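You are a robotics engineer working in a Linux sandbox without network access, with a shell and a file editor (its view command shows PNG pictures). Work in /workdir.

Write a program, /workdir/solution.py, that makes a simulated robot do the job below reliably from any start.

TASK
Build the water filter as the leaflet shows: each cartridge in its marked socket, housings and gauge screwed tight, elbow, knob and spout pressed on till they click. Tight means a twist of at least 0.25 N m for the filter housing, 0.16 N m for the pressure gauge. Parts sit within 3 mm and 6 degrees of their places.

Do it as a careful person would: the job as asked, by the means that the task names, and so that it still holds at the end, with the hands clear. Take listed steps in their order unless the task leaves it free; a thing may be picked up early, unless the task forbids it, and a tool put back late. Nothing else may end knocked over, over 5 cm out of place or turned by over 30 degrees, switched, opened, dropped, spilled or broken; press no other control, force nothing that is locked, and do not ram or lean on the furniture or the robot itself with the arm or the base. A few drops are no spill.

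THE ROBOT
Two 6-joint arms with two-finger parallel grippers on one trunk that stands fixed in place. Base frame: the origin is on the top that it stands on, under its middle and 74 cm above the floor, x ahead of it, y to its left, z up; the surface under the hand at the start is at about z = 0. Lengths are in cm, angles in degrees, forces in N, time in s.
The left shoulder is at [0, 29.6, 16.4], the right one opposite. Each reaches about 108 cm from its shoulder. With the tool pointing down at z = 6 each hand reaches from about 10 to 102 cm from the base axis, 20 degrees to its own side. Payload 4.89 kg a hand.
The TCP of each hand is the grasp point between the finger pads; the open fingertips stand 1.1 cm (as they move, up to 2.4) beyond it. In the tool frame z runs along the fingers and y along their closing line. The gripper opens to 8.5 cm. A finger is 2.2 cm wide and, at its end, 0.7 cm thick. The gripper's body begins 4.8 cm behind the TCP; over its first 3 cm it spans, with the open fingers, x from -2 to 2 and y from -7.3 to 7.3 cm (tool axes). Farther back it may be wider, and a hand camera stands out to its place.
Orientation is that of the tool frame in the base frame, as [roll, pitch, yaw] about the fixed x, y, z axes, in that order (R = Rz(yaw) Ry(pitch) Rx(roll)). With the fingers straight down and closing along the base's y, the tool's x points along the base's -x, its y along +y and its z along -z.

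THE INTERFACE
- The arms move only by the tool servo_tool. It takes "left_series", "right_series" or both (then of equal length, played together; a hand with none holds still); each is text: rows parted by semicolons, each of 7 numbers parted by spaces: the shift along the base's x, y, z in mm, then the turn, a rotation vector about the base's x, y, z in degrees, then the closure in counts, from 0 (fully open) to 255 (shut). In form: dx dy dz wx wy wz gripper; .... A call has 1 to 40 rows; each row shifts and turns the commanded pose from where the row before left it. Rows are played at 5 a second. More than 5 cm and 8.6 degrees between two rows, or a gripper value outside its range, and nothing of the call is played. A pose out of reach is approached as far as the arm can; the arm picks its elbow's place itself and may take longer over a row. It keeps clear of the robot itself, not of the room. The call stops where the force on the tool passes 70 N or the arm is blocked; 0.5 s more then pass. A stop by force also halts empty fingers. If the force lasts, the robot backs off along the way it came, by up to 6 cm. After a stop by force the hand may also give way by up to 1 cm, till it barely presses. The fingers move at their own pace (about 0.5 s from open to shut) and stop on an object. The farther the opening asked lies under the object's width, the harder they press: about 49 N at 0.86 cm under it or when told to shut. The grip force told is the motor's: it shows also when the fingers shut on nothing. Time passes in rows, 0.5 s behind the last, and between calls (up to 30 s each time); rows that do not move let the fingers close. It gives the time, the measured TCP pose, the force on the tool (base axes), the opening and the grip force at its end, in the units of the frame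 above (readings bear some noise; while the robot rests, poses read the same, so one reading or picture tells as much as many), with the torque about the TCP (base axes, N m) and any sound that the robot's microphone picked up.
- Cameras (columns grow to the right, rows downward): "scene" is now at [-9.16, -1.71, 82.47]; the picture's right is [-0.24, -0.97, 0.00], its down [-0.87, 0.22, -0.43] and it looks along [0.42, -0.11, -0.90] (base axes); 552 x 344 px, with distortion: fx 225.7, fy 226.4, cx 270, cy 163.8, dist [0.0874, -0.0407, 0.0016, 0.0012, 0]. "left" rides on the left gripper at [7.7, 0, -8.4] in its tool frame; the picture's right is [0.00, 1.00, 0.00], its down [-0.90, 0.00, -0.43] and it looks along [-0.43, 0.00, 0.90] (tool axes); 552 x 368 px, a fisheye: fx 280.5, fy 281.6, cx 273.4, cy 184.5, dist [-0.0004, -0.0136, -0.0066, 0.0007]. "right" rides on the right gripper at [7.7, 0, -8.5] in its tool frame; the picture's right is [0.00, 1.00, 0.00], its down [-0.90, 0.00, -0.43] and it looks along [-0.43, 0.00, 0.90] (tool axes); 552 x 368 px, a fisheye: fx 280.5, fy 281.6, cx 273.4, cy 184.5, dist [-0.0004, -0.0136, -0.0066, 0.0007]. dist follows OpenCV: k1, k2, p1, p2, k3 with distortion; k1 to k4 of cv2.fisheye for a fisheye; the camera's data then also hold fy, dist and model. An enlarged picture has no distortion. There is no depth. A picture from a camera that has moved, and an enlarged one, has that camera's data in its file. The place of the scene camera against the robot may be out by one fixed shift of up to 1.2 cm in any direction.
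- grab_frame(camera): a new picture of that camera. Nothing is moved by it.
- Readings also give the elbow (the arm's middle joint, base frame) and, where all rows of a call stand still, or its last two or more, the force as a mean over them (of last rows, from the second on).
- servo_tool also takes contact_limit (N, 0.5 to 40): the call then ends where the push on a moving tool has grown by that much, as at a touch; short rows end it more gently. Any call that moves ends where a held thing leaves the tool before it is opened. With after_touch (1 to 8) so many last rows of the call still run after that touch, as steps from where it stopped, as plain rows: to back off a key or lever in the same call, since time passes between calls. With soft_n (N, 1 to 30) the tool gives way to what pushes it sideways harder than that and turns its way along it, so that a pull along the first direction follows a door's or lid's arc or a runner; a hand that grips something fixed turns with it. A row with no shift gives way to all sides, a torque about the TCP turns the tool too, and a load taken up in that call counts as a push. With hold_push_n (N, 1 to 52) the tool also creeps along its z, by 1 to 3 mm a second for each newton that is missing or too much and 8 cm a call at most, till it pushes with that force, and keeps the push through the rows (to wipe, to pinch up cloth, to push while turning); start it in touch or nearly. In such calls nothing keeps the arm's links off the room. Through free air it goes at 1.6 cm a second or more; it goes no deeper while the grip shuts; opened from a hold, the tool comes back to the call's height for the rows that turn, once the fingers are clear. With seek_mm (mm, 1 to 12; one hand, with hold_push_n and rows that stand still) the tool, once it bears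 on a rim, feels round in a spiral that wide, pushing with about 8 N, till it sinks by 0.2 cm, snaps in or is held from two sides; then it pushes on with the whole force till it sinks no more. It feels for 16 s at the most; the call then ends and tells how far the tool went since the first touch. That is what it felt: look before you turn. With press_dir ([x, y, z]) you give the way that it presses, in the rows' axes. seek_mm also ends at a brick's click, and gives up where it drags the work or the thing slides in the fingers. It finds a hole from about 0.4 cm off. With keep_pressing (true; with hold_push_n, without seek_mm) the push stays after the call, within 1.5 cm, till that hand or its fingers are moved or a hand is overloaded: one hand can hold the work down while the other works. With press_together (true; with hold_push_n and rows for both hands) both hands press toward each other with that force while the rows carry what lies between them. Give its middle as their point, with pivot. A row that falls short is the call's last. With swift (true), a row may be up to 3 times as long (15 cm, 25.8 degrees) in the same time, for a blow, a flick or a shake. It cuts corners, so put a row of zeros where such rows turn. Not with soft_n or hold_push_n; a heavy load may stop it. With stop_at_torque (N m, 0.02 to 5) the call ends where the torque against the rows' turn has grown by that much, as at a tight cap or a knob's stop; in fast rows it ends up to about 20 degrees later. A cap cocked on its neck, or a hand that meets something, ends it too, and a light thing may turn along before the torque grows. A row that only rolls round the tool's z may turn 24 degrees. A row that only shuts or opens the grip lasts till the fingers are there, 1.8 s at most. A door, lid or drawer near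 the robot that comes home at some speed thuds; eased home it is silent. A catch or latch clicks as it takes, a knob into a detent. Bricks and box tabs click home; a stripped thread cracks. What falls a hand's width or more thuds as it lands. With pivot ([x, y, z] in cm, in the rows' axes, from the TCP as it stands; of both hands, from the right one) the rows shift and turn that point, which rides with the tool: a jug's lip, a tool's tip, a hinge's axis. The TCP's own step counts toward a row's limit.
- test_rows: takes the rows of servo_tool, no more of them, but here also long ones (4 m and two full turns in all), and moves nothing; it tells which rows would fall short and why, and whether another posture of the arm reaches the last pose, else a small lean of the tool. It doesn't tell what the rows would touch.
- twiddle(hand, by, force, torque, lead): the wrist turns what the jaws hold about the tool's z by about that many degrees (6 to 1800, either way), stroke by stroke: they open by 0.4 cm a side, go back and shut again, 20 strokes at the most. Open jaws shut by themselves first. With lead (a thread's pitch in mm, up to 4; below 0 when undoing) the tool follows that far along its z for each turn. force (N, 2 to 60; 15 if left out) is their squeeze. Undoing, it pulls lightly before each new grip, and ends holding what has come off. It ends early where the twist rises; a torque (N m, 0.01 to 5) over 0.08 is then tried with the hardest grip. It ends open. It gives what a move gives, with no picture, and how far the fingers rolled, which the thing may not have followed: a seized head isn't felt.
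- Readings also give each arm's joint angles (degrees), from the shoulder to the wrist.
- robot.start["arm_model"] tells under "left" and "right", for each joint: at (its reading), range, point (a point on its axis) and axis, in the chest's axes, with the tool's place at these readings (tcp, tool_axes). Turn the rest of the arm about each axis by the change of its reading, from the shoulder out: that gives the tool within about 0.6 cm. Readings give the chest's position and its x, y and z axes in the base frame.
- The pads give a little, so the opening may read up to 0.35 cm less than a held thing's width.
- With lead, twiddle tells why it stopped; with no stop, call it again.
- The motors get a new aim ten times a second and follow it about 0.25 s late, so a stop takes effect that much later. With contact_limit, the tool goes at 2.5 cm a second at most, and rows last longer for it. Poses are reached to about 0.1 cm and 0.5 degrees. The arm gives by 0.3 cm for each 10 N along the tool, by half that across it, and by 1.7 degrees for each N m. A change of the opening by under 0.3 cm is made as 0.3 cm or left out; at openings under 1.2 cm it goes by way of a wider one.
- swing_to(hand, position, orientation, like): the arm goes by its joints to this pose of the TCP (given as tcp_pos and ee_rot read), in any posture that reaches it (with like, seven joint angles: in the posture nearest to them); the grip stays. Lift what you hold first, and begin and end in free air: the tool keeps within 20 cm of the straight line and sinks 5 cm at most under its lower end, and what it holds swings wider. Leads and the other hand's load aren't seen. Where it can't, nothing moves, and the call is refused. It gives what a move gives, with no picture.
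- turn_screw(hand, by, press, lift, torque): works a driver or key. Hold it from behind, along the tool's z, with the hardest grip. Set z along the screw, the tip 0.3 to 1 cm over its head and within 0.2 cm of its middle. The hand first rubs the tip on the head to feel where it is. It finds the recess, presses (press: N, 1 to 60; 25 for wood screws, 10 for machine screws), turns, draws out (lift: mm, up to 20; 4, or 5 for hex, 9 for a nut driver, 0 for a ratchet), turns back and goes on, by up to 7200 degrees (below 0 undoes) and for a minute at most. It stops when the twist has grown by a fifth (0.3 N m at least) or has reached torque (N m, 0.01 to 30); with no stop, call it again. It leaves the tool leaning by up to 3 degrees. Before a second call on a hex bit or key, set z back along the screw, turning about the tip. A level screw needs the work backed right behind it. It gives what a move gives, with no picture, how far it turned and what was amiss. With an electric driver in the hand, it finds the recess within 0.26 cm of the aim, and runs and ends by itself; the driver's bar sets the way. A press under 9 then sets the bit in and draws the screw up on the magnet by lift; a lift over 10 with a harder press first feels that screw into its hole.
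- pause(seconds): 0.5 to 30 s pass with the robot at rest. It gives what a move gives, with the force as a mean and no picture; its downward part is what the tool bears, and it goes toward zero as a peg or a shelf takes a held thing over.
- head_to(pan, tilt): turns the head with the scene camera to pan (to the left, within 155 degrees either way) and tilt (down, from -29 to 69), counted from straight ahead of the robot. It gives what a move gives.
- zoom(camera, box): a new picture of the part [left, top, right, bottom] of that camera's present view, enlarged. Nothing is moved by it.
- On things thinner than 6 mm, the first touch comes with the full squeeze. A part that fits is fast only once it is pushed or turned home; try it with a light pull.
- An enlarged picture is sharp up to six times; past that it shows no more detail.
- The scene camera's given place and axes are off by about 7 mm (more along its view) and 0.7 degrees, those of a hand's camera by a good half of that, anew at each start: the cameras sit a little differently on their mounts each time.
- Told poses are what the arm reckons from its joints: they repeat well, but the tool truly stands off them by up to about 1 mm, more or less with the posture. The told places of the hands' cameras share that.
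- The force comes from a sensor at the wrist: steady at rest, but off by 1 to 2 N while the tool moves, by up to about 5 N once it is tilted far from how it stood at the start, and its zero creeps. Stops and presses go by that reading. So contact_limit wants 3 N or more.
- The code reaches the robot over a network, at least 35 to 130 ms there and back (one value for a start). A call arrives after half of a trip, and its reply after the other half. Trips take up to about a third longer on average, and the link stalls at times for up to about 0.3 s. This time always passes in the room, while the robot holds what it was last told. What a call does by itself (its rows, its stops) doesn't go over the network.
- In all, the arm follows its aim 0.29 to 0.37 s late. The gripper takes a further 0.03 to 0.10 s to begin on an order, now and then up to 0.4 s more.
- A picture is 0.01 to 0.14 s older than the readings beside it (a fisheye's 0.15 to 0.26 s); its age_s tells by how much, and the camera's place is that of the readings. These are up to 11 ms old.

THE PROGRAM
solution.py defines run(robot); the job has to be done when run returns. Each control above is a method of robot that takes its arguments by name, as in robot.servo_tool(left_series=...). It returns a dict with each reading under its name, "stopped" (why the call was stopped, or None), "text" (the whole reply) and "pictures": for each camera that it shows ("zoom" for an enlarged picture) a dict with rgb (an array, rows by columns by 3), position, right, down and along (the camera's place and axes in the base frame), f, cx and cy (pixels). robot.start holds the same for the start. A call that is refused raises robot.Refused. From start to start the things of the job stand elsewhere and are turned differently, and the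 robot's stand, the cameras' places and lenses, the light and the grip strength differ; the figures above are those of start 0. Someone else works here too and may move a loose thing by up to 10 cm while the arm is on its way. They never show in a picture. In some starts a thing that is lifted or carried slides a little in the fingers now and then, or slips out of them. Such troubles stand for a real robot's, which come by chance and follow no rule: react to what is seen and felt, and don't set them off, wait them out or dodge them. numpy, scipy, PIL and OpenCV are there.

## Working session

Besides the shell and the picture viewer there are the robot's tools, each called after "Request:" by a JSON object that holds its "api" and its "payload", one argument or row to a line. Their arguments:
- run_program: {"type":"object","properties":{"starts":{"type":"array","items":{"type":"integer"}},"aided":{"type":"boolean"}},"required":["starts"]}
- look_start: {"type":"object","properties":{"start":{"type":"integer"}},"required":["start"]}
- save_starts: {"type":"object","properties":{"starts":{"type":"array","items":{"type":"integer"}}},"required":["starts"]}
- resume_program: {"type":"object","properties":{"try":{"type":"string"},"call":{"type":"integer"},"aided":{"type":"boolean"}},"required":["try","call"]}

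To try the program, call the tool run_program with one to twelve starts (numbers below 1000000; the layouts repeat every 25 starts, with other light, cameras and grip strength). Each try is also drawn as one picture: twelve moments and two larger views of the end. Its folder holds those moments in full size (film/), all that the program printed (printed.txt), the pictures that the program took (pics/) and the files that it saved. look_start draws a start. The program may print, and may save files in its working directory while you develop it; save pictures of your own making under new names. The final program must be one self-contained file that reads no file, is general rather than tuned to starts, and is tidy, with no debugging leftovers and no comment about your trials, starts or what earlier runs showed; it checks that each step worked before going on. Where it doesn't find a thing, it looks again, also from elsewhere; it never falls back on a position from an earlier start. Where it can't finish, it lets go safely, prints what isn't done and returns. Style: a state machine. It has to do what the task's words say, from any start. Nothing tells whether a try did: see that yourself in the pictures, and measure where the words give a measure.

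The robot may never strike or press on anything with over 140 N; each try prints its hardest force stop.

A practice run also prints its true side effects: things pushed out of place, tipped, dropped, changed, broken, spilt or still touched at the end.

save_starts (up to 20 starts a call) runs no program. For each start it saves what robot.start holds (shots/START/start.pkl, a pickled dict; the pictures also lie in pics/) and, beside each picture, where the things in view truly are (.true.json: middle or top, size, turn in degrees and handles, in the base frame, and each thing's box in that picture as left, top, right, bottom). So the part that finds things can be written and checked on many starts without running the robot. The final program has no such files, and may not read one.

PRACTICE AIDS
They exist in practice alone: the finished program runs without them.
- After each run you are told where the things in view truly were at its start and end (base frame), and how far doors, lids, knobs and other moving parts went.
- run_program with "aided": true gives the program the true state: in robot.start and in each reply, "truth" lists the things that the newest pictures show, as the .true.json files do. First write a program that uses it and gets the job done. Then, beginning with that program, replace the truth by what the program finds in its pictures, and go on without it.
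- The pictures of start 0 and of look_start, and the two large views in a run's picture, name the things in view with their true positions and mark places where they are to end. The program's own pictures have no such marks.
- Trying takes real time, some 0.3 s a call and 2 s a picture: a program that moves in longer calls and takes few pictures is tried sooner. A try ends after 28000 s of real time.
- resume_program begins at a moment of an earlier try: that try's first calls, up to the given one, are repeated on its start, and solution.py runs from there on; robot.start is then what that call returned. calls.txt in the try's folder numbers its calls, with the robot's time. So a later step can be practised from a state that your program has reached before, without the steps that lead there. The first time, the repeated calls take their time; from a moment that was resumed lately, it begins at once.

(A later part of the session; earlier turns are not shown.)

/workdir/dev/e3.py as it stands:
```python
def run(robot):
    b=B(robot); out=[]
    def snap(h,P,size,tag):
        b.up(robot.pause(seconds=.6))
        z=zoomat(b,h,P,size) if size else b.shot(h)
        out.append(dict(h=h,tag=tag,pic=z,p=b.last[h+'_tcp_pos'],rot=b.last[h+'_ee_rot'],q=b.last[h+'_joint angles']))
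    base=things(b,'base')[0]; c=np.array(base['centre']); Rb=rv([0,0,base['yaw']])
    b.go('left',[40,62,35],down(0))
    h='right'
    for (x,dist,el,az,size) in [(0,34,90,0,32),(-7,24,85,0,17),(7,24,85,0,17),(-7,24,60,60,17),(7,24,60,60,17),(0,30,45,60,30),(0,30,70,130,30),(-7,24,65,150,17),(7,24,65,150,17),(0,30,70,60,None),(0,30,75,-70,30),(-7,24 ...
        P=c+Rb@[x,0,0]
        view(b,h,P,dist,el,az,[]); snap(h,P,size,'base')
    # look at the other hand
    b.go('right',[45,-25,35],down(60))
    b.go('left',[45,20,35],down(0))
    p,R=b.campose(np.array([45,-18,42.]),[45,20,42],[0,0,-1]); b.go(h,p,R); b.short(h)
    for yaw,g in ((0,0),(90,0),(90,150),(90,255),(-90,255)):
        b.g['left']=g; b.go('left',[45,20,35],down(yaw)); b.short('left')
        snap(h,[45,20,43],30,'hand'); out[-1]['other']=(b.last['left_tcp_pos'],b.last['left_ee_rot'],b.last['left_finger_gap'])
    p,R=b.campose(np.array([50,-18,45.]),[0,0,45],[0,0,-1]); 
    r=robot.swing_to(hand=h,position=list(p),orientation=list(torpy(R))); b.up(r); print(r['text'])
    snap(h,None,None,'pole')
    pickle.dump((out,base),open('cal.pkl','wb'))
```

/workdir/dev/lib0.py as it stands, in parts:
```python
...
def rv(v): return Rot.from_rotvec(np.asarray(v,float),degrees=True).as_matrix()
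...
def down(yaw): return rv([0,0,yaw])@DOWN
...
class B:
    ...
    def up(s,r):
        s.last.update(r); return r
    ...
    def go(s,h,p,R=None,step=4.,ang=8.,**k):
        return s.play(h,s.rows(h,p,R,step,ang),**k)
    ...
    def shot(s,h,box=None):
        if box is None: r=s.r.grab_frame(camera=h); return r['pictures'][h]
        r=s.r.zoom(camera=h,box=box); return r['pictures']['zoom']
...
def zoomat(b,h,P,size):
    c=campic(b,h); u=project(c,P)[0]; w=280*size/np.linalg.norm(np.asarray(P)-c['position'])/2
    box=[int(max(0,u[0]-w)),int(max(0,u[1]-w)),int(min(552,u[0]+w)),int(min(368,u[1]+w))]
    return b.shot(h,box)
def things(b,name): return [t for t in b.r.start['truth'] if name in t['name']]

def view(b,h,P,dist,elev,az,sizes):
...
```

View /tmp/m.png

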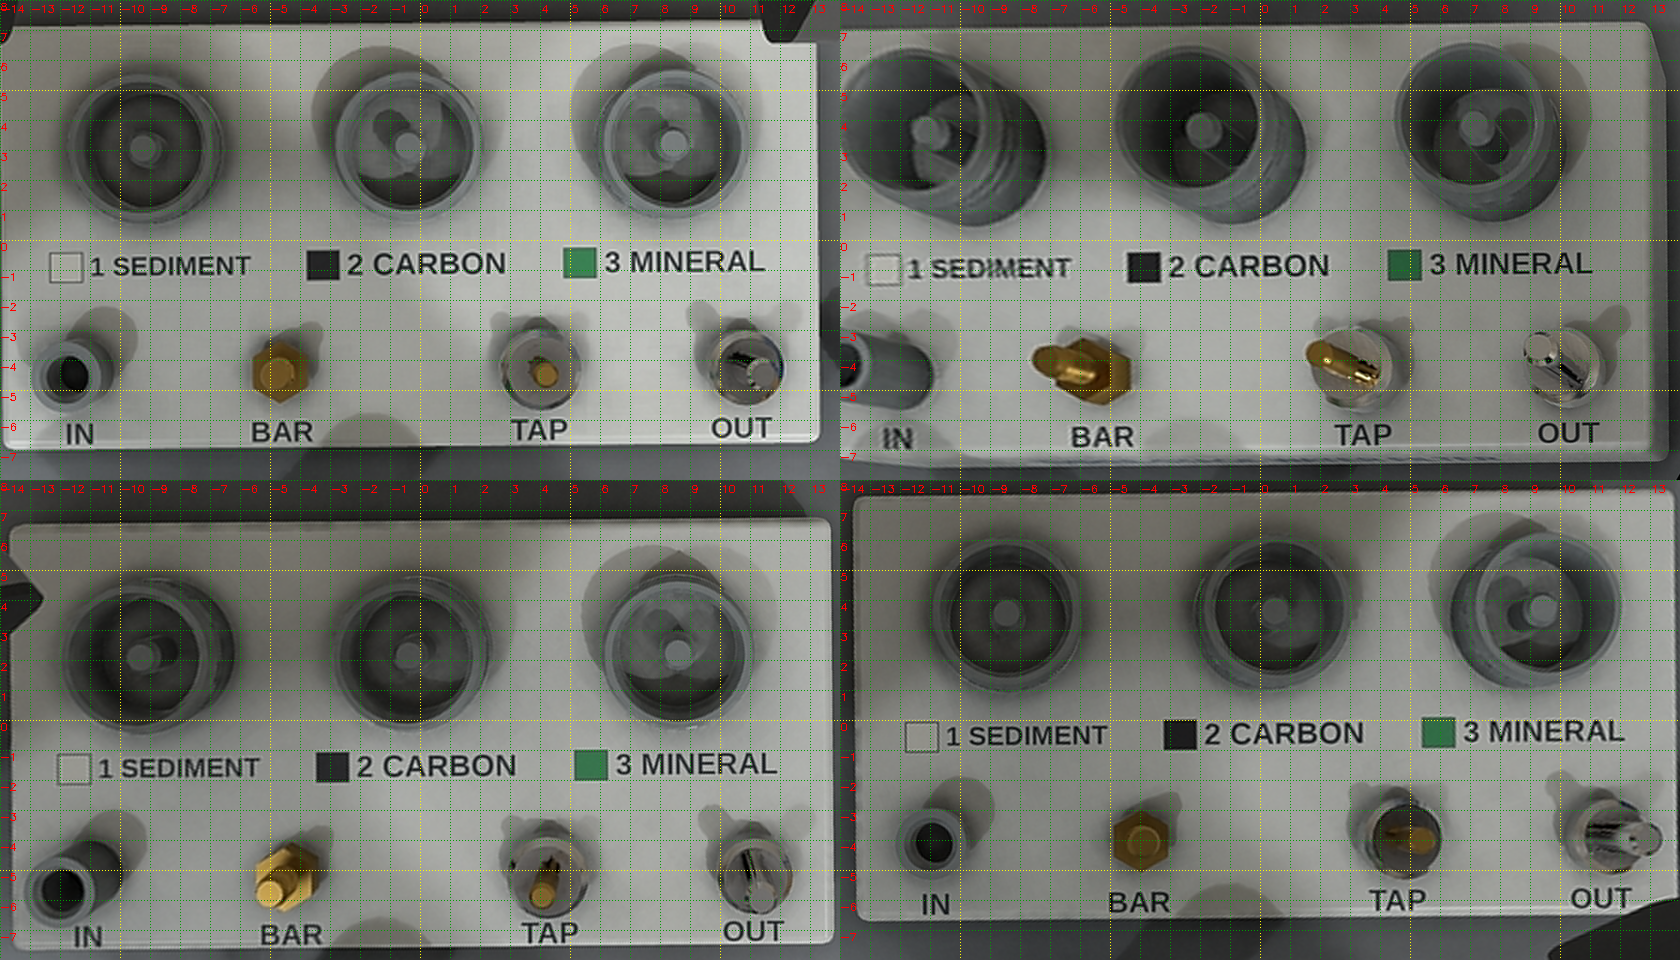

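```bash
mkdir -p /workdir/src; cd /workdir; cat > src/a_geometry.py <<'E'
# ----------------------------------------------------------------------------
# Poses: 4 x 4 matrices, lengths in cm, angles in degrees
# ----------------------------------------------------------------------------
EX, EY, EZ = np.eye(3)
FLIP = np.diag([-1.0, 1.0, -1.0])  # the tool with its fingers straight down


def norm(v):
    return float(np.linalg.norm(v))


def unit(v):
    v = np.asarray(v, float)
    return v / (np.linalg.norm(v, axis=-1, keepdims=True) + 1e-12)


def rot(vector):
    """Rotation matrix of a rotation vector."""
    return cv2.Rodrigues(np.radians(np.asarray(vector, float)))[0]


def rotvec(R):
    return Rotation.from_matrix(R).as_rotvec(degrees=True)


def angle_between(a, b):
    return float(np.degrees(np.arccos(np.clip(unit(a) @ unit(b), -1, 1))))


def rot_between(a, b):
    """The shortest rotation that takes direction a to direction b."""
    axis = np.cross(a, b)
    return rot(unit(axis if norm(axis) > 1e-9 else across(a)) * angle_between(a, b))


def across(a):
    """Some unit vector at right angles to a."""
    return unit(np.cross(a, EZ if abs(unit(a)[2]) < 0.9 else EX))


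def heading(degrees):
    return np.array([np.cos(np.radians(degrees)), np.sin(np.radians(degrees)), 0.0])


def yaw_of(v):
    return float(np.degrees(np.arctan2(v[1], v[0])))


def wrap(degrees):
    return (degrees + 180.0) % 360.0 - 180.0


def pose(position=(0, 0, 0), R=None):
    T = np.eye(4)
    T[:3, 3] = position
    if R is not None:
        T[:3, :3] = R
    return T


def frame(position, z, y):
    """The pose whose z axis is z and whose y axis is as near to y as can be."""
    z = unit(z)
    x = unit(np.cross(y, z))
    return pose(position, np.column_stack([x, np.cross(z, x), z]))


def inv(T):
    return pose(-T[:3, :3].T @ T[:3, 3], T[:3, :3].T)


def apply(T, points):
    return np.asarray(points, float) @ T[:3, :3].T + T[:3, 3]


def shifted(T, shift):
    return pose(T[:3, 3] + shift, T[:3, :3])


def turned(T, vector, about=None):
    """T turned by a rotation vector about a point (its own origin if none is given)."""
    about = T[:3, 3] if about is None else np.asarray(about, float)
    R = rot(vector)
    return pose(about + R @ (T[:3, 3] - about), R @ T[:3, :3])


def twist(six):
    return pose(six[:3], rot(six[3:]))


def difference(A, B):
    """Shift and rotation vector that lead from A to B."""
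    return B[:3, 3] - A[:3, 3], rotvec(B[:3, :3] @ A[:3, :3].T)


def between(A, B, count):
    """Poses on the straight way from A (left out) to B."""
    shift, turn = difference(A, B)
    return [pose(A[:3, 3] + shift * k / count, rot(turn * k / count) @ A[:3, :3]) for k in range(1, count + 1)]


E
cat > src/head.py <<'E'
import numpy as np
import cv2
from scipy import ndimage
from scipy.spatial.transform import Rotation

E
cat > src/b_shapes.py <<'E'
# ----------------------------------------------------------------------------
# Shapes: turned profiles, boxes and printed marks, with their outlines
# ----------------------------------------------------------------------------
# A material's usual look against the table: log brightness, log red/green, log blue/green.
MATERIALS = {
    "table": (0.0, 0.0, 0.0),
    "white": (0.55, 0.05, -0.10),
    "grey": (-0.15, 0.0, 0.0),
    "black": (-0.8, 0.0, 0.0),
    "slate": (-0.45, 0.0, 0.03),
    "hole": (-1.3, 0.0, 0.0),
    "blue": (-0.1, -0.65, 0.50),
    "clear": (0.1, -0.22, 0.17),
    "green": (-0.4, -0.7, -0.45),
    "red": (-0.1, 0.80, -0.25),
    "brass": (-0.2, 0.35, -0.9),
    "wood": (0.1, 0.32, -0.5),
    "chrome": (0.1, 0.03, -0.05),
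}
MATERIAL = {name: k for k, name in enumerate(MATERIALS)}
LOOKS = np.array(list(MATERIALS.values()))


class Shape:
    """A rigid thing in its own frame. It can be ray-cast and tells its outline from any eye."""

    def __init__(self):
        self.strips = []  # cone strips: origin, axis, r0, z0, r1, z1, material
        self.circles = []  # centre, axis, radius
        self.boxes = []  # centre, half sizes, material
        self.marks = []  # flat rectangles on a top face: centre, half sizes, material
        self.lines = []  # two ends

    def lathe(self, origin, axis, profile, material):
        """Profile points are (r, z) or (r, z, material from there on)."""
        origin, axis = np.array(origin, float), unit(axis)
        for a, b in zip(profile, profile[1:]):
            material = a[2] if len(a) > 2 else material
            self.strips.append([*origin, *axis, a[0], a[1], b[0], b[1], MATERIAL[material]])
        self.circles += [(origin + axis * p[1], axis, p[0]) for p in profile if p[0] > 0.05]
        return self

    def tube(self, points, radius, material):
        for a, b in zip(np.array(points, float), np.array(points[1:], float)):
            self.strips.append([*a, *unit(b - a), radius, -0.05, radius, norm(b - a) + 0.05, MATERIAL[material]])
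        return self

    def box(self, centre, half, material):
        centre, half = np.array(centre, float), np.array(half, float)
        self.boxes.append((centre, half, MATERIAL[material]))
        for k in range(3):
            for i, j in ((1, 1), (1, -1), (-1, 1), (-1, -1)):
                middle, reach = np.roll([0, i, j], k) * half, np.eye(3)[k] * half
                self.lines.append((centre + middle - reach, centre + middle + reach))
        return self

    def mark(self, centre, half, material):
        centre = np.array(centre, float)
        self.marks.append((centre, half, MATERIAL[material]))
        corners = [centre + [i * half, j * half, 0] for i, j in ((1, 1), (1, -1), (-1, -1), (-1, 1))]
        self.lines += [(0.85 * a + 0.15 * b, 0.15 * a + 0.85 * b) for a, b in zip(corners, corners[1:] + corners[:1])]
        return self

    def cast(self, eye, rays):
        """Distance, material and surface normal where each ray first meets the shape."""
        depth = np.full(len(rays), np.inf)
        material = np.zeros(len(rays), int)
        normal = np.zeros((len(rays), 3))
        if self.strips:
            S = np.array(self.strips)
            offset, axis = eye - S[:, :3], S[:, 3:6]
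            r0, z0, r1, z1 = S[:, 6:10].T
            flat = np.abs(z1 - z0) < 1e-6
            slope = (r1 - r0) / np.where(flat, 1.0, z1 - z0)
            oz, dz, od = (offset * axis).sum(1), rays @ axis.T, rays @ offset.T
            oo, reach = (offset ** 2).sum(1) - oz ** 2, r0 + slope * (oz - z0)
            a = 1 - dz ** 2 * (1 + slope ** 2)
            b = od - oz * dz - reach * slope * dz
            with np.errstate(all="ignore"):
                root = np.sqrt(b * b - a * (oo - reach ** 2))
                t = np.full(a.shape, np.inf)
                for tried in ((-b - root) / a, (-b + root) / a):
                    z = oz + tried * dz
                    t = np.where(((z - z0) * (z - z1) <= 0) & (tried > 0) & (tried < t), tried, t)
                level = (z0 - oz) / dz
                r2 = oo + 2 * level * (od - oz * dz) + level ** 2 * (1 - dz ** 2)
                t = np.where(flat, np.where(((r2 - r0 ** 2) * (r2 - r1 ** 2) <= 0) & (level > 0), level, np.inf), t)
            k = t.argmin(1)
            depth = t[np.arange(len(rays)), k]
            hit = np.isfinite(depth)
            local = offset[k] + rays * np.where(hit, depth, 0)[:, None]
            radial = unit(local - axis[k] * (local * axis[k]).sum(1)[:, None])
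            normal = unit(radial * (z1 - z0)[k, None] - axis[k] * (r1 - r0)[k, None]) * hit[:, None]
            material = np.where(hit, S[k, 10], 0).astype(int)
        for centre, half, stuff in self.boxes:
            with np.errstate(all="ignore"):
                ends = np.array([(centre - half - eye) / rays, (centre + half - eye) / rays])
            enter, leave = ends.min(0), ends.max(0).min(1)
            t = enter.max(1)
            hit = (t < leave) & (t > 0) & (t < depth)
            depth[hit], material[hit], normal[hit] = t[hit], stuff, np.eye(3)[enter.argmax(1)][hit]
        for centre, half, stuff in self.marks:
            spot = eye + rays * np.where(np.isfinite(depth), depth, 0)[:, None] - centre
            material[(np.abs(spot) < [half, half, 0.02]).all(1)] = stuff
        return depth, material, normal

    def outline(self, eye, spacing):
        """Points and tangents along every curve that may show as an edge."""
        points, tangents = [], []
        for centre, axis, radius in self.circles:
            count = int(max(8, 2 * np.pi * round(radius, 1) / spacing))
            phase = (np.arange(count) + 0.5) * 2 * np.pi / count
            u = across(axis)
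            radial = np.outer(np.cos(phase), u) + np.outer(np.sin(phase), np.cross(axis, u))
            points.append(centre + radius * radial)
            tangents.append(np.cross(axis, radial))
        lines = list(self.lines)
        for strip in np.array(self.strips):
            origin, axis, (r0, z0, r1, z1) = strip[:3], strip[3:6], strip[6:10]
            height = (eye - origin) @ axis
            side = eye - origin - height * axis
            if abs(z1 - z0) > 0.22:
                cosine = (r0 + (r1 - r0) / (z1 - z0) * (height - z0)) / (norm(side) + 1e-9)
                for sign in (1, -1) if abs(cosine) < 1 else ():
                    radial = cosine * unit(side) + sign * np.sqrt(1 - cosine ** 2) * np.cross(axis, unit(side))
                    lines.append((origin + axis * z0 + r0 * radial, origin + axis * z1 + r1 * radial))
        for a, b in lines:
            count = int(max(1, round(norm(b - a) / spacing)))
            points.append(a + np.outer((np.arange(count) + 0.5) / count, b - a))
            tangents.append(np.tile(unit(b - a), (count, 1)))
        return np.vstack(points), np.vstack(tangents)


E
cat > dev/meas.py <<'E'
# measuring tool: per-circle / per-line fits with hand-eye bundle
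import pickle,sys
for f in ('head','a_geometry','b_shapes'): exec(open(f'/workdir/src/{f}.py').read())
from scipy.optimize import least_squares
def camT(p): 
    R=np.column_stack([p['right'],p['down'],p['along']]); U,_,V=np.linalg.svd(R); return pose(p['position'],U@V)
def proj(p,T,P):
    X=apply(inv(T),P); return X[:,:2]/X[:,2:]*p['f']+[p['cx'],p['cy']]
def edges(p,T,P,Tn,R):
    im=p.get('im')
    if im is None: im=p['im']=cv2.GaussianBlur(p['rgb'].astype(np.float32),(0,0),.8)
    u=proj(p,T,P); t=unit(proj(p,T,P+.01*Tn)-u); n=t[:,::-1]*[1,-1]
    s=np.arange(-R-1,R+1.01,.5)
    v=0
    for k in (-1.5,0,1.5):
        g=(u[:,None]+n[:,None]*s[None,:,None]+t[:,None]*k).astype(np.float32)
        v=v+cv2.remap(im,g[...,0],g[...,1],cv2.INTER_LINEAR,borderMode=cv2.BORDER_REPLICATE)/3
    d=np.linalg.norm(v[:,2:]-v[:,:-2],axis=2); s=s[1:-1]
    pk=(d[:,1:-1]>=d[:,:-2])&(d[:,1:-1]>d[:,2:])
    sc=np.where(pk,d[:,1:-1],0)*np.exp(-.5*(s[1:-1]/(R*.8))**2); k=sc.argmax(1)+1; i=np.arange(len(u))
    a,b,c=d[i,k-1],d[i,k],d[i,k+1]; off=s[k]+.5*np.clip(.5*(a-c)/(a-2*b+c-1e-9),-1,1)
    ok=(sc.max(1)>4)&(u>5).all(1)&(u[:,0]<p['rgb'].shape[1]-5)&(u[:,1]<p['rgb'].shape[0]-5)
    return u+n*off[:,None],n,ok
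def visible(shape,To,T,P,Tn,f):
    eye=apply(inv(To),T[:3,3]); r=P-eye; d=np.linalg.norm(r,axis=1); r=unit(r); n=unit(np.cross(r,Tn))
    A=shape.cast(eye,unit(r+n*1.2/f)); B=shape.cast(eye,unit(r-n*1.2/f))
    near=(np.abs(A[0]-d)<.35)|(np.abs(B[0]-d)<.35)
    front=np.minimum(A[0],B[0])>d-.35
    diff=(A[1]!=B[1])|(np.abs((A[2]*B[2]).sum(1))<.8)|(np.abs(np.nan_to_num(A[0]-B[0],nan=0,posinf=9,neginf=9))>.4)
    return near&front&diff
def bundle(pics,make,dims,free,To,delta,freepose=(0,1,5),freecam=True,radii=(12,8,5,3,2,2),spacing=.25,hands=None,verbose=True):
    dims=dict(dims)
    for R in radii:
        sh=make(dims); obs=[]
        for p in pics:
            T=camT(p)@delta; eye=apply(inv(To),T[:3,3]); P,Tn=sh.outline(eye,spacing)
            with np.errstate(all='ignore'): vis=visible(sh,To,T,P,Tn,p['f'])
            q,n,ok=edges(p,T,apply(To,P),Tn@To[:3,:3].T,R); ok&=vis
            # derivative of the points by the dims
            D=[]
            for k in free:
                for e in (1e-4,-1e-4):
                    d2=dict(dims); d2[k]+=e; P2,_=make(d2).outline(eye,spacing)
                    if len(P2)==len(P): D.append(((P2-P)/e)[ok]); break
                else: D.append(0*P[ok])
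            obs.append((p,P[ok],np.array(D).reshape(len(free),ok.sum(),3),q[ok],n[ok]))
        def un(x):
            s=np.zeros(6); s[list(freepose)]=x[6:6+len(freepose)]
            return delta@twist(x[:6]*freecam),pose(To[:3,3]+s[:3],rot(s[3:])@To[:3,:3]),x[6+len(freepose):]
        def res(x):
            dl,T2,dd=un(x)
            return np.concatenate([((proj(p,camT(p)@dl,apply(T2,P+np.tensordot(dd,D,1)))-q)*n).sum(1) for p,P,D,q,n in obs]+[x*.3])
        r=least_squares(res,np.zeros(6+len(freepose)+len(free)),loss='cauchy',f_scale=max(.6,R/4),max_nfev=12)
        delta,To,dd=un(r.x)
        for k,v in zip(free,dd): dims[k]+=v
        if verbose: print(R,'n',len(r.fun),'med',np.median(np.abs(r.fun)).round(2),'delta',delta[:3,3].round(2),rotvec(delta[:3,:3]).round(2),'pose',To[:3,3].round(2),rotvec(To[:3,:3]).round(2))
    return dims,To,delta
def draw(pics,sh,To,delta,cols=3,S=1.3,spacing=.12):
    ims=[]
    for p in pics:
        T=camT(p)@delta; eye=apply(inv(To),T[:3,3]); P,Tn=sh.outline(eye,spacing)
        with np.errstate(all='ignore'): vis=visible(sh,To,T,P,Tn,p['f'])
        im=cv2.resize((255*(p['rgb'][...,::-1]/255.)**.7).astype(np.uint8),(int(552*S),int(552*S)),interpolation=cv2.INTER_CUBIC)
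        sx=552*S/p['rgb'].shape[1]; sy=552*S/p['rgb'].shape[0]
        for u in (proj(p,T,apply(To,P[vis]))+.5)*[sx,sy]-.5: cv2.circle(im,(int(round(u[0])),int(round(u[1]))),0,(0,0,255),1)
        ims.append(im)
    while len(ims)%cols: ims.append(ims[0]*0)
    cv2.imwrite('/tmp/m.png',np.vstack([np.hstack(ims[i:i+cols]) for i in range(0,len(ims),cols)]))
E
cat > dev/mbase.py <<'E'
exec(open('/workdir/dev/meas.py').read())
out,base=pickle.load(open('runs/008_start4/cal.pkl','rb'))
pics=[o['pic'] for o in out if o['tag']=='base' and 'model' not in o['pic']]
To=pose([*base['centre'][:2],0],rot([0,0,base['yaw']]))
def flat(d):
    s=Shape(); h=d['h']; s.box([0,0,h/2],[13.5,7,h/2],'white')
    s.lines=[]
    s.mark([d['bx'],d['my'],h],d['mh'],'black'); s.mark([d['gx'],d['my'],h],d['mh'],'green')
    return s
d=dict(h=2.8,bx=-3.0,gx=5.5,my=-.9,mh=.54)
def flat2(d):
    s=flat(d); h=d['h']
    for x in (-d['cx'],0,d['cx']): s.lathe([x,d['cy'],h],EZ,[(d['cr'],0),(d['cr'],d['ch']),(d['ci'],d['ch']),(d['ci'],0)],'grey')
    return s
d.update(cx=8.6,cy=2.9,cr=2.4,ch=1.5,ci=2.1)
d,To,delta=bundle(pics,flat,d,[],To,np.eye(4),radii=(25,18,12,8),spacing=.1)
d,To,delta=bundle(pics,flat,d,['h','gx','mh'],To,delta,radii=(8,5,3,2),spacing=.1)
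d,To,delta=bundle(pics,flat2,d,['h','gx','mh','bx','my','cx','cr','ch','ci'],To,delta,radii=(8,5,3,2),spacing=.15)
print(d); pickle.dump((d,To,delta),open('/tmp/b.pkl','wb'))
draw([pics[i] for i in (1,3,4,7,8,11)],flat2(d),To,delta,S=1.1)
E
time python3 dev/mbase.py
```

```text
25 n 543 med 1.45 delta [-0.46 -0.5   0.42] [-0.56  0.22  0.24] pose [35.76 -6.94  0.  ] [  0.     0.   -89.78]
18 n 585 med 0.92 delta [-0.36 -0.44  0.32] [-0.39 -0.06  0.17] pose [35.76 -6.95  0.  ] [  0.     0.   -89.73]
12 n 585 med 0.91 delta [-0.36 -0.44  0.31] [-0.39 -0.06  0.16] pose [35.76 -6.95  0.  ] [  0.     0.   -89.72]
8 n 585 med 0.88 delta [-0.36 -0.43  0.29] [-0.36 -0.06  0.15] pose [35.75 -6.95  0.  ] [  0.    0.  -89.7]
8 n 588 med 0.47 delta [-0.39 -0.26  0.04] [-0.2  -0.01  0.23] pose [35.77 -7.01  0.  ] [  0.     0.   -89.72]
5 n 516 med 0.45 delta [-0.39 -0.25  0.04] [-0.19 -0.01  0.23] pose [35.77 -7.    0.  ] [  0.     0.   -89.72]
3 n 516 med 0.44 delta [-0.4  -0.24  0.05] [-0.16  0.01  0.23] pose [35.77 -7.    0.  ] [  0.     0.   -89.72]
2 n 516 med 0.44 delta [-0.4  -0.23  0.05] [-0.14  0.01  0.22] pose [35.77 -7.    0.  ] [  0.     0.   -89.73]
8 n 6954 med 2.14 delta [-0.33 -0.17 -0.05] [-0.   -0.17  0.3 ] pose [35.77 -6.95  0.  ] [  0.     0.   -89.51]
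5 n 6734 med 1.29 delta [-0.33 -0.14 -0.02] [ 0.04 -0.16  0.23] pose [35.76 -6.88  0.  ] [  0.     0.   -89.56]
3 n 6428 med 0.45 delta [-0.39 -0.19 -0.02] [-0.09 -0.01  0.2 ] pose [35.75 -6.84  0.  ] [  0.    0.  -89.7]
2 n 6127 med 0.31 delta [-0.39 -0.22 -0.01] [-0.13 -0.    0.2 ] pose [35.75 -6.84  0.  ] [  0.     0.   -89.72]
{'h': np.float64(2.8268142370321203), 'bx': np.float64(-2.877022092624845), 'gx': np.float64(5.4920416415274795), 'my': np.float64(-0.85308783556487), 'mh': np.float64(0.5011248484465473), 'cx': np.float64(8.397203848943585), 'cy': 2.9, 'cr': np.float64(2.2640493144714915), 'ch': np.float64(1.647202330160286), 'ci': np.float64(2.0470977282510745)}
real	0m4.584s
user	0m5.183s
sys	0m0.355s
```

View /tmp/m.png

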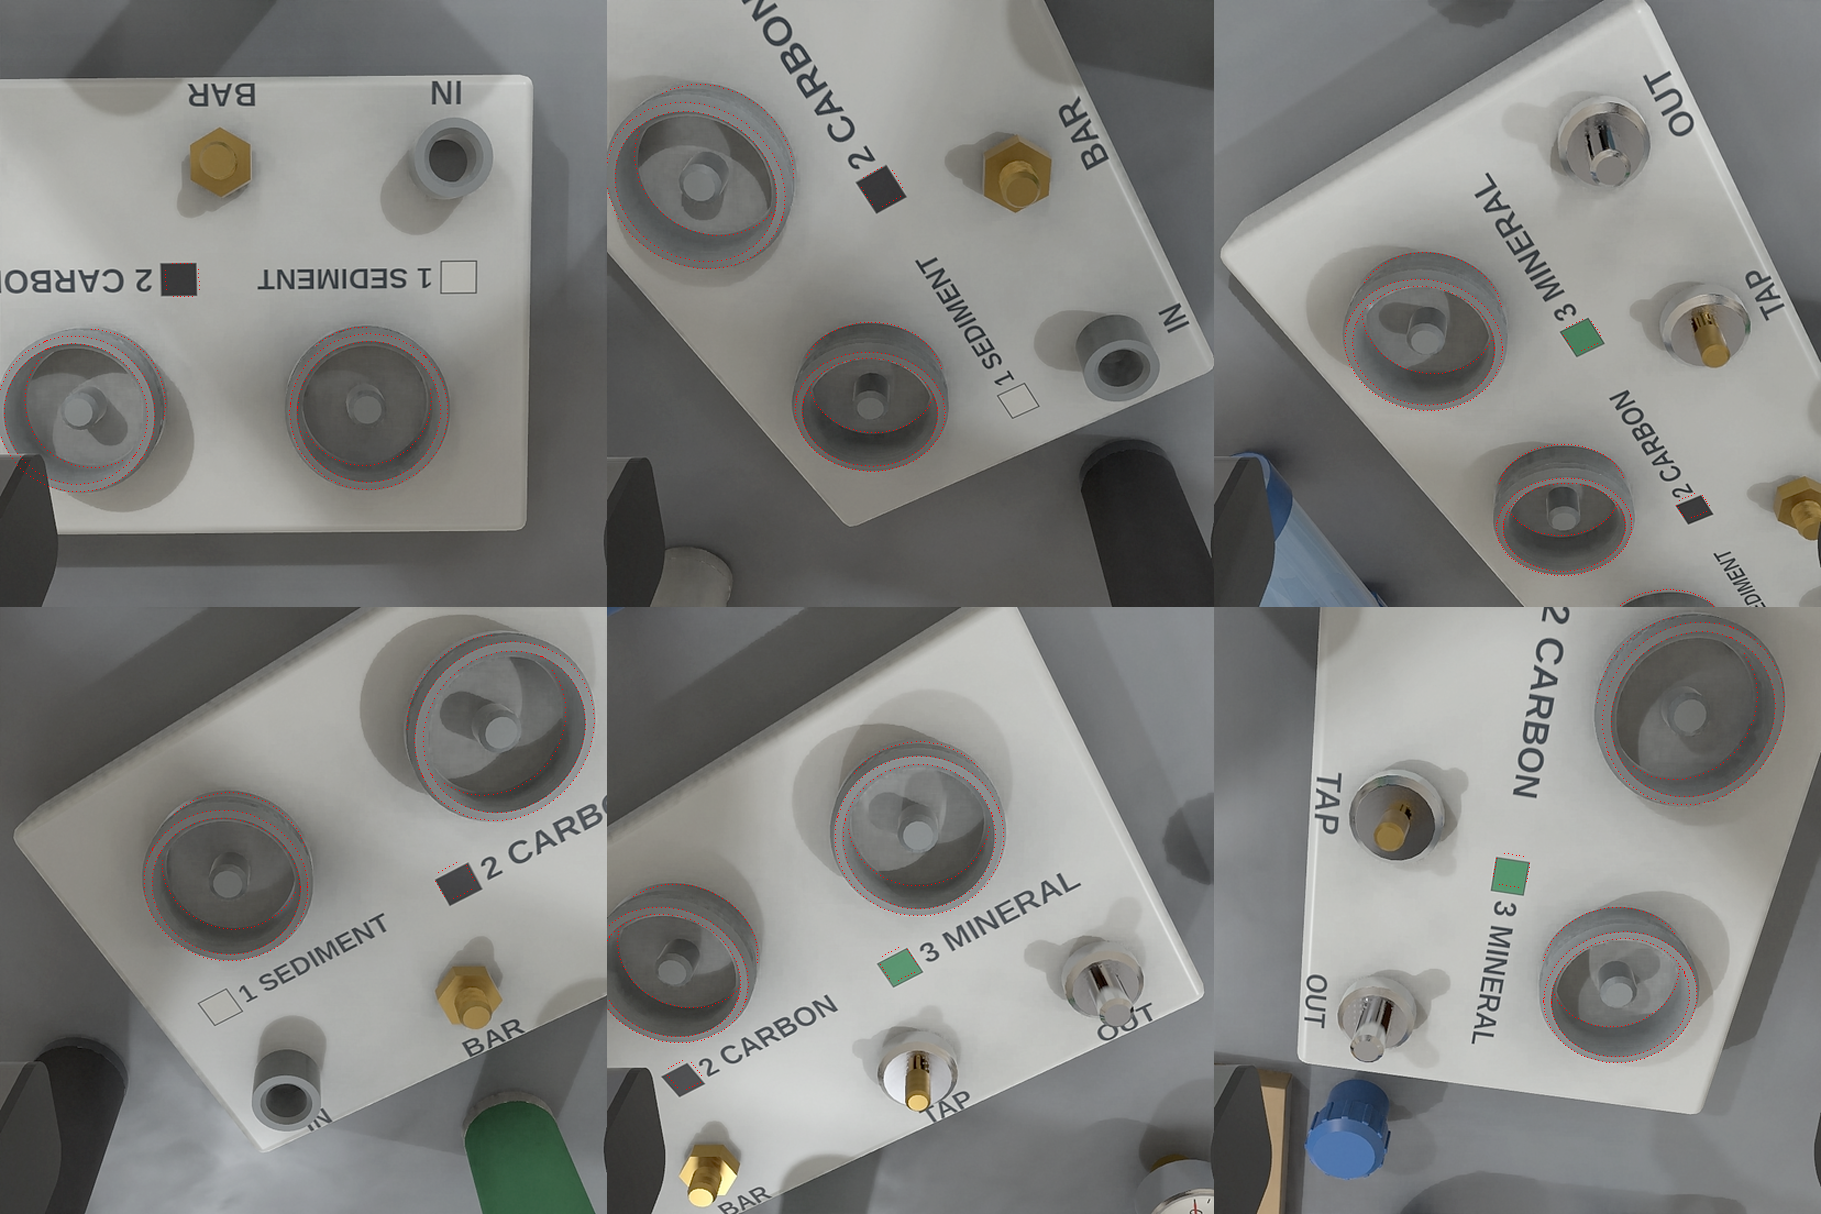

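```bash
cd /workdir; cat > dev/mbase2.py <<'E'
exec(open('/workdir/dev/meas.py').read())
out,base=pickle.load(open('runs/008_start4/cal.pkl','rb'))
pics=[o['pic'] for o in out if o['tag']=='base' and 'model' not in o['pic']]
d,To,delta=pickle.load(open('/tmp/b.pkl','rb'))
def mk(d):
    s=Shape(); h=d['h']; s.box([0,d['oy'],h/2],[d['L'],d['W'],h/2],'white')
    s.mark([d['bx'],d['my'],h],d['mh'],'black'); s.mark([d['gx'],d['my'],h],d['mh'],'green')
    for x in (-d['cx'],0,d['cx']): s.lathe([x,d['cy'],h],EZ,[(d['cb'],0),(d['cb'],d['ch']-.12),(d['cr'],d['ch']),(d['ci'],d['ch']),(d['ci'],d['fl']),(d['pr'],d['fl']),(d['pr'],d['ph']-.1),(d['pt'],d['ph']),(0,d['ph'])],'grey')
    s.lathe([d['ix'],d['py'],h],EZ,[(d['ir'],0),(d['ir'],d['ih']),(d['ii'],d['ih']),(d['ib'],d['ih']-.2),(d['ib'],0,'hole'),(0,0)],'grey')
    s.lathe([d['ax'],d['py'],h],EZ,[(d['ar'],.5),(d['ar'],d['ah']-.1),(d['at'],d['ah']),(0,d['ah'])],'brass')
    s.lathe([d['tx'],d['py'],h],EZ,[(d['tR'],0),(d['tR'],d['tH']-.2),(d['tT'],d['tH']),(d['tr'],d['tH'],'brass'),(d['tr'],d['th']-.1),(d['tt'],d['th']),(0,d['th'])],'chrome')
    s.lathe([d['ox'],d['py'],h],EZ,[(d['oR'],0),(d['oR'],d['oH']-.2),(d['oT'],d['oH']),(d['or'],d['oH']),(d['or'],d['oh']-.1),(d['ot'],d['oh']),(0,d['oh'])],'chrome')
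    return s
d.update(oy=.1,L=13.5,W=7,bx=-2.9,my=-.72,mh=.53,cb=2.35,fl=.1,pr=.45,pt=.36,ph=1.3,ix=-11,py=-4.1,ir=1.05,ih=1.7,ii=.75,ib=.62,ax=-4.2,ar=.45,at=.4,ah=1.7,tx=4.2,tR=1.25,tT=1.05,tH=.6,tr=.36,tt=.3,th=2.1,ox=11,oR=1.2,oT=1.0,oH=.6,ot=.4,oh=2.5)
d['or']=.5
free=[k for k in d if k not in('cy',)]
d,To,delta=bundle(pics,mk,d,['py','ix','ax','tx','ox','my','oy','ih','ah','th','oh'],To,delta,radii=(8,6,4),spacing=.15)
d,To,delta=bundle(pics,mk,d,free,To,delta,radii=(4,3,2,2),spacing=.15)
print({k:round(float(v),2) for k,v in d.items()}); pickle.dump((d,To,delta),open('/tmp/b2.pkl','wb'))
ims=[]
for x in (-8.4,-11,-4.2,4.2,11):
    row=[]
    for p in ([pics[i] for i in (1,3,5,7,10)] if x<0 else [pics[i] for i in (2,4,5,8,11)]):
        T=camT(p)@delta; c=proj(p,T,apply(To,[[x,2.9 if x==-8.4 else -4.1,4]]))[0]; S=(1.6 if x==-8.4 else 2.6)*760/p['f']; N=300
        im=cv2.warpAffine((255*(p['rgb'][...,::-1]/255.)**.7).astype(np.uint8),np.array([[S,0,N/2-S*c[0]],[0,S,N/2-S*c[1]]]),(N,N),flags=cv2.INTER_CUBIC)
        sh=mk(d); eye=apply(inv(To),T[:3,3]); P,Tn=sh.outline(eye,.12)
        with np.errstate(all='ignore'): vis=visible(sh,To,T,P,Tn,p['f'])
        for u in (proj(p,T,apply(To,P[vis]))-c)*S+N/2: cv2.circle(im,(int(round(u[0])),int(round(u[1]))),0,(0,0,255),1)
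        row.append(im)
    ims.append(np.hstack(row))
cv2.imwrite('/tmp/m.png',np.vstack(ims))
E
time python3 dev/mbase2.py
```

```text
8 n 18780 med 1.12 delta [-0.39 -0.18 -0.11] [-0.02 -0.03  0.24] pose [35.76 -6.84  0.  ] [  0.     0.   -89.72]
6 n 18692 med 0.9 delta [-0.4  -0.19 -0.12] [-0.04 -0.01  0.23] pose [35.76 -6.84  0.  ] [  0.     0.   -89.74]
4 n 18231 med 0.71 delta [-0.4  -0.2  -0.11] [-0.07 -0.    0.23] pose [35.76 -6.84  0.  ] [  0.     0.   -89.74]
4 n 18274 med 0.53 delta [-0.39 -0.21 -0.01] [-0.11 -0.01  0.22] pose [35.75 -6.84  0.  ] [  0.     0.   -89.72]
3 n 17570 med 0.39 delta [-0.4  -0.22  0.  ] [-0.13  0.    0.23] pose [35.75 -6.84  0.  ] [  0.     0.   -89.72]
2 n 16647 med 0.32 delta [-0.4  -0.22  0.01] [-0.13  0.    0.22] pose [35.75 -6.84  0.  ] [  0.     0.   -89.71]
2 n 16461 med 0.32 delta [-0.4  -0.22  0.01] [-0.13  0.    0.22] pose [35.75 -6.84  0.  ] [  0.     0.   -89.71]
{'h': 2.87, 'bx': -2.87, 'gx': 5.5, 'my': -0.86, 'mh': 0.5, 'cx': 8.4, 'cy': 2.9, 'cr': 2.26, 'ch': 1.58, 'ci': 2.05, 'oy': 0.09, 'L': 13.44, 'W': 6.95, 'cb': 2.34, 'fl': -0.47, 'pr': 0.4, 'pt': 0.4, 'ph': 1.31, 'ix': -10.8, 'py': -4.29, 'ir': 1.1, 'ih': 1.59, 'ii': 0.82, 'ib': 0.66, 'ax': -4.2, 'ar': 0.5, 'at': 0.39, 'ah': 1.76, 'tx': 4.19, 'tR': 1.29, 'tT': 1.09, 'tH': 0.98, 'tr': 0.4, 'tt': 0.39, 'th': 2.08, 'ox': 10.79, 'oR': 1.19, 'oT': 0.99, 'oH': 0.98, 'ot': 0.5, 'oh': 2.38, 'or': 0.49}
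real	0m32.870s
user	0m40.603s
sys	0m0.858s
```

View /tmp/m.png

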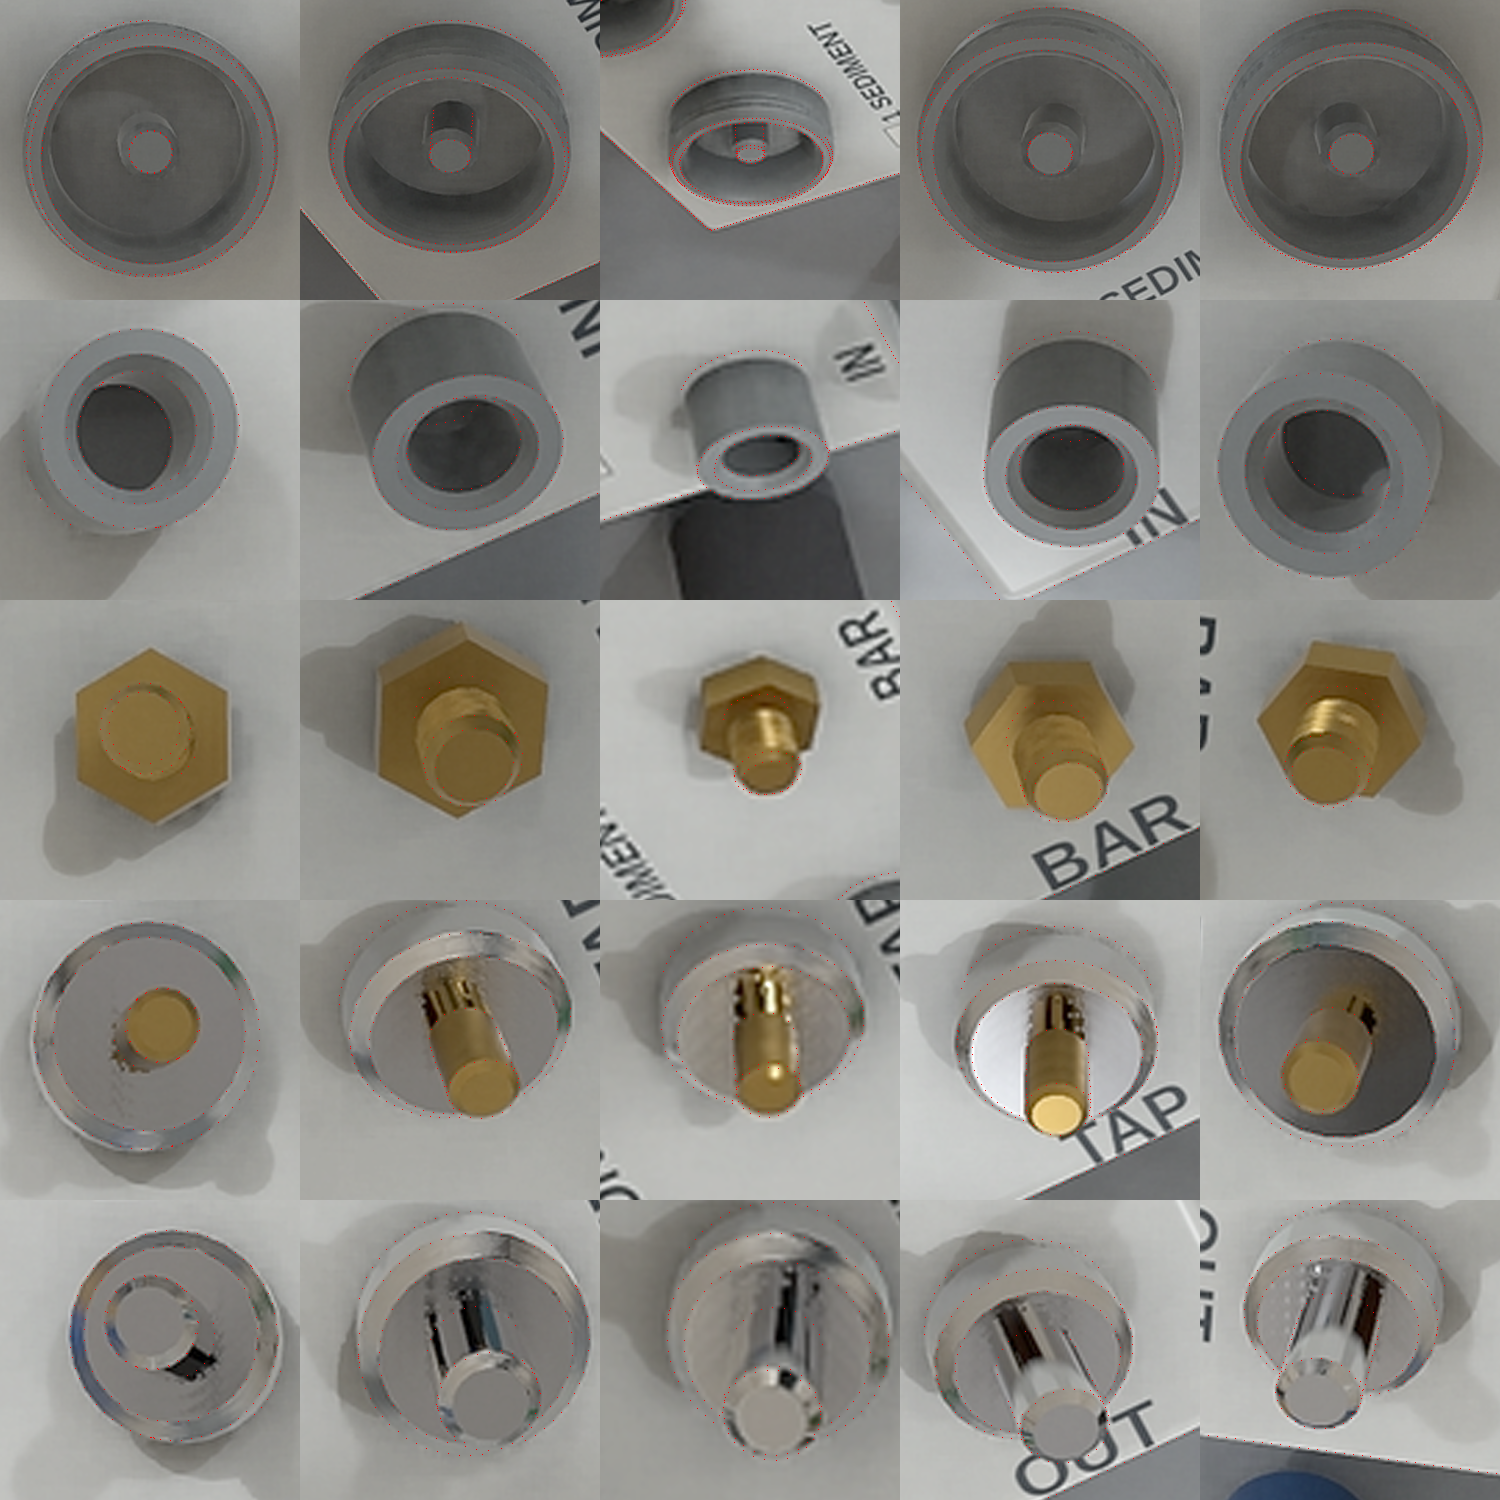

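```bash
cd /workdir
cat > dev/e3.py <<'E'
def run(robot):
    b=B(robot); out=[]
    def snap(h,P,size,tag):
        b.up(robot.pause(seconds=.5))
        z=zoomat(b,h,P,size) if size else b.shot(h)
        out.append(dict(h=h,tag=tag,pic=z,p=b.last[h+'_tcp_pos'],rot=b.last[h+'_ee_rot'],q=b.last[h+'_joint angles']))
    base=things(b,'base')[0]; c=np.array(base['centre']); Rb=rv([0,0,base['yaw']])
    b.go('left',[40,62,35],down(0))
    h='right'
    for (x,dist,el,az,size) in [(0,34,90,0,32),(-5,24,60,60,17),(5,24,65,150,17),(0,30,70,60,30),(0,30,75,-70,30),(5,24,65,-80,17)]:
        P=c+Rb@[x,0,0]
        view(b,h,P,dist,el,az,[]); snap(h,P,size,'base')
    for n,s in (('elbow',6),('gauge',6),('knob',6),('strainer',5),('spout',14),('housing',15)):
        t=sorted(things(b,n),key=lambda t:-t['centre'][0])[0]
        for el,az in ((88,0),(35,80),(45,140),(40,-100)):
            b.go(h,b.pose(h)[0]*[1,1,0]+[0,0,22])
            view(b,h,t['centre'],24,el,az,[]); snap(h,t['centre'],s,n)
    b.go(h,[40,-62,35],down(0))
    h='left'
    for (x,dist,el,az,size) in [(0,34,90,0,32),(-5,24,60,-60,17),(5,24,65,-150,17),(0,30,75,70,30)]:
        P=c+Rb@[x,0,0]
        view(b,h,P,dist,el,az,[]); snap(h,P,size,'base')
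    for n,s in (('rubber',9),('mineral',13),('sediment',13)):
        t=sorted(things(b,n),key=lambda t:-t['centre'][0])[0]
        for el,az in ((88,0),(40,-90),(50,-140)):
            view(b,h,t['centre'],30,el,az,[]); snap(h,t['centre'],s,n)
    pickle.dump((out,robot.start['truth']),open('cal.pkl','wb'))
E
cat dev/lib0.py dev/e3.py > solution.py; grep -A16 "== 9 " /tmp/tab.txt | cut -c1-60;
```

```text
== 9 [62.39, 21.1, 30.11] [53.42, -41.28, 34.59] [-4.4, 61.1
   carbon cartridge [34.8, 22.4, 5.0] [3.6, 3.6, 10.0] -93.0
   filter base [28.0, -6.0, 2.7] [27.0, 14.0, 5.3] -160.0 0 
   filter housing [39.4, -26.9, 2.9] [5.9, 5.9, 10.7] 89.0 9
   filter housing [55.8, -47.6, 2.9] [5.9, 5.9, 10.7] -92.0 
   filter housing [56.1, -33.2, 2.9] [5.9, 5.9, 10.7] 171.0 
   inlet elbow [40.8, -42.7, 0.9] [3.6, 2.0, 3.0] -55.0 90 [
   mesh strainer [18.1, -49.5, 1.3] [1.2, 1.2, 2.6] 85.0 0 [
   mineral cartridge [33.8, 12.3, 5.0] [3.6, 3.6, 10.0] -156
   pressure gauge [32.0, -22.9, 1.5] [3.8, 3.8, 3.0] 11.0 0 
   rubber gasket [17.9, 32.2, 1.8] [5.9, 5.9, 0.5] -71.0 0 [
   rubber gasket [20.6, 24.1, 1.8] [5.9, 5.9, 0.5] -71.0 0 [
   rubber gasket [23.4, 16.1, 1.8] [5.9, 5.9, 0.5] -71.0 0 [
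   sediment cartridge [33.3, 44.3, 5.0] [3.6, 3.6, 10.0] -23
   swan-neck spout [38.2, -37.6, 0.7] [5.9, 1.8, 9.9] 91.0 9
   tap knob [48.6, -46.4, 1.4] [2.8, 2.8, 2.8] -62.0 0 [0.0,
   water filter leaflet [64.7, 4.5, 13.3] [42.0, 19.3, 26.5]
```

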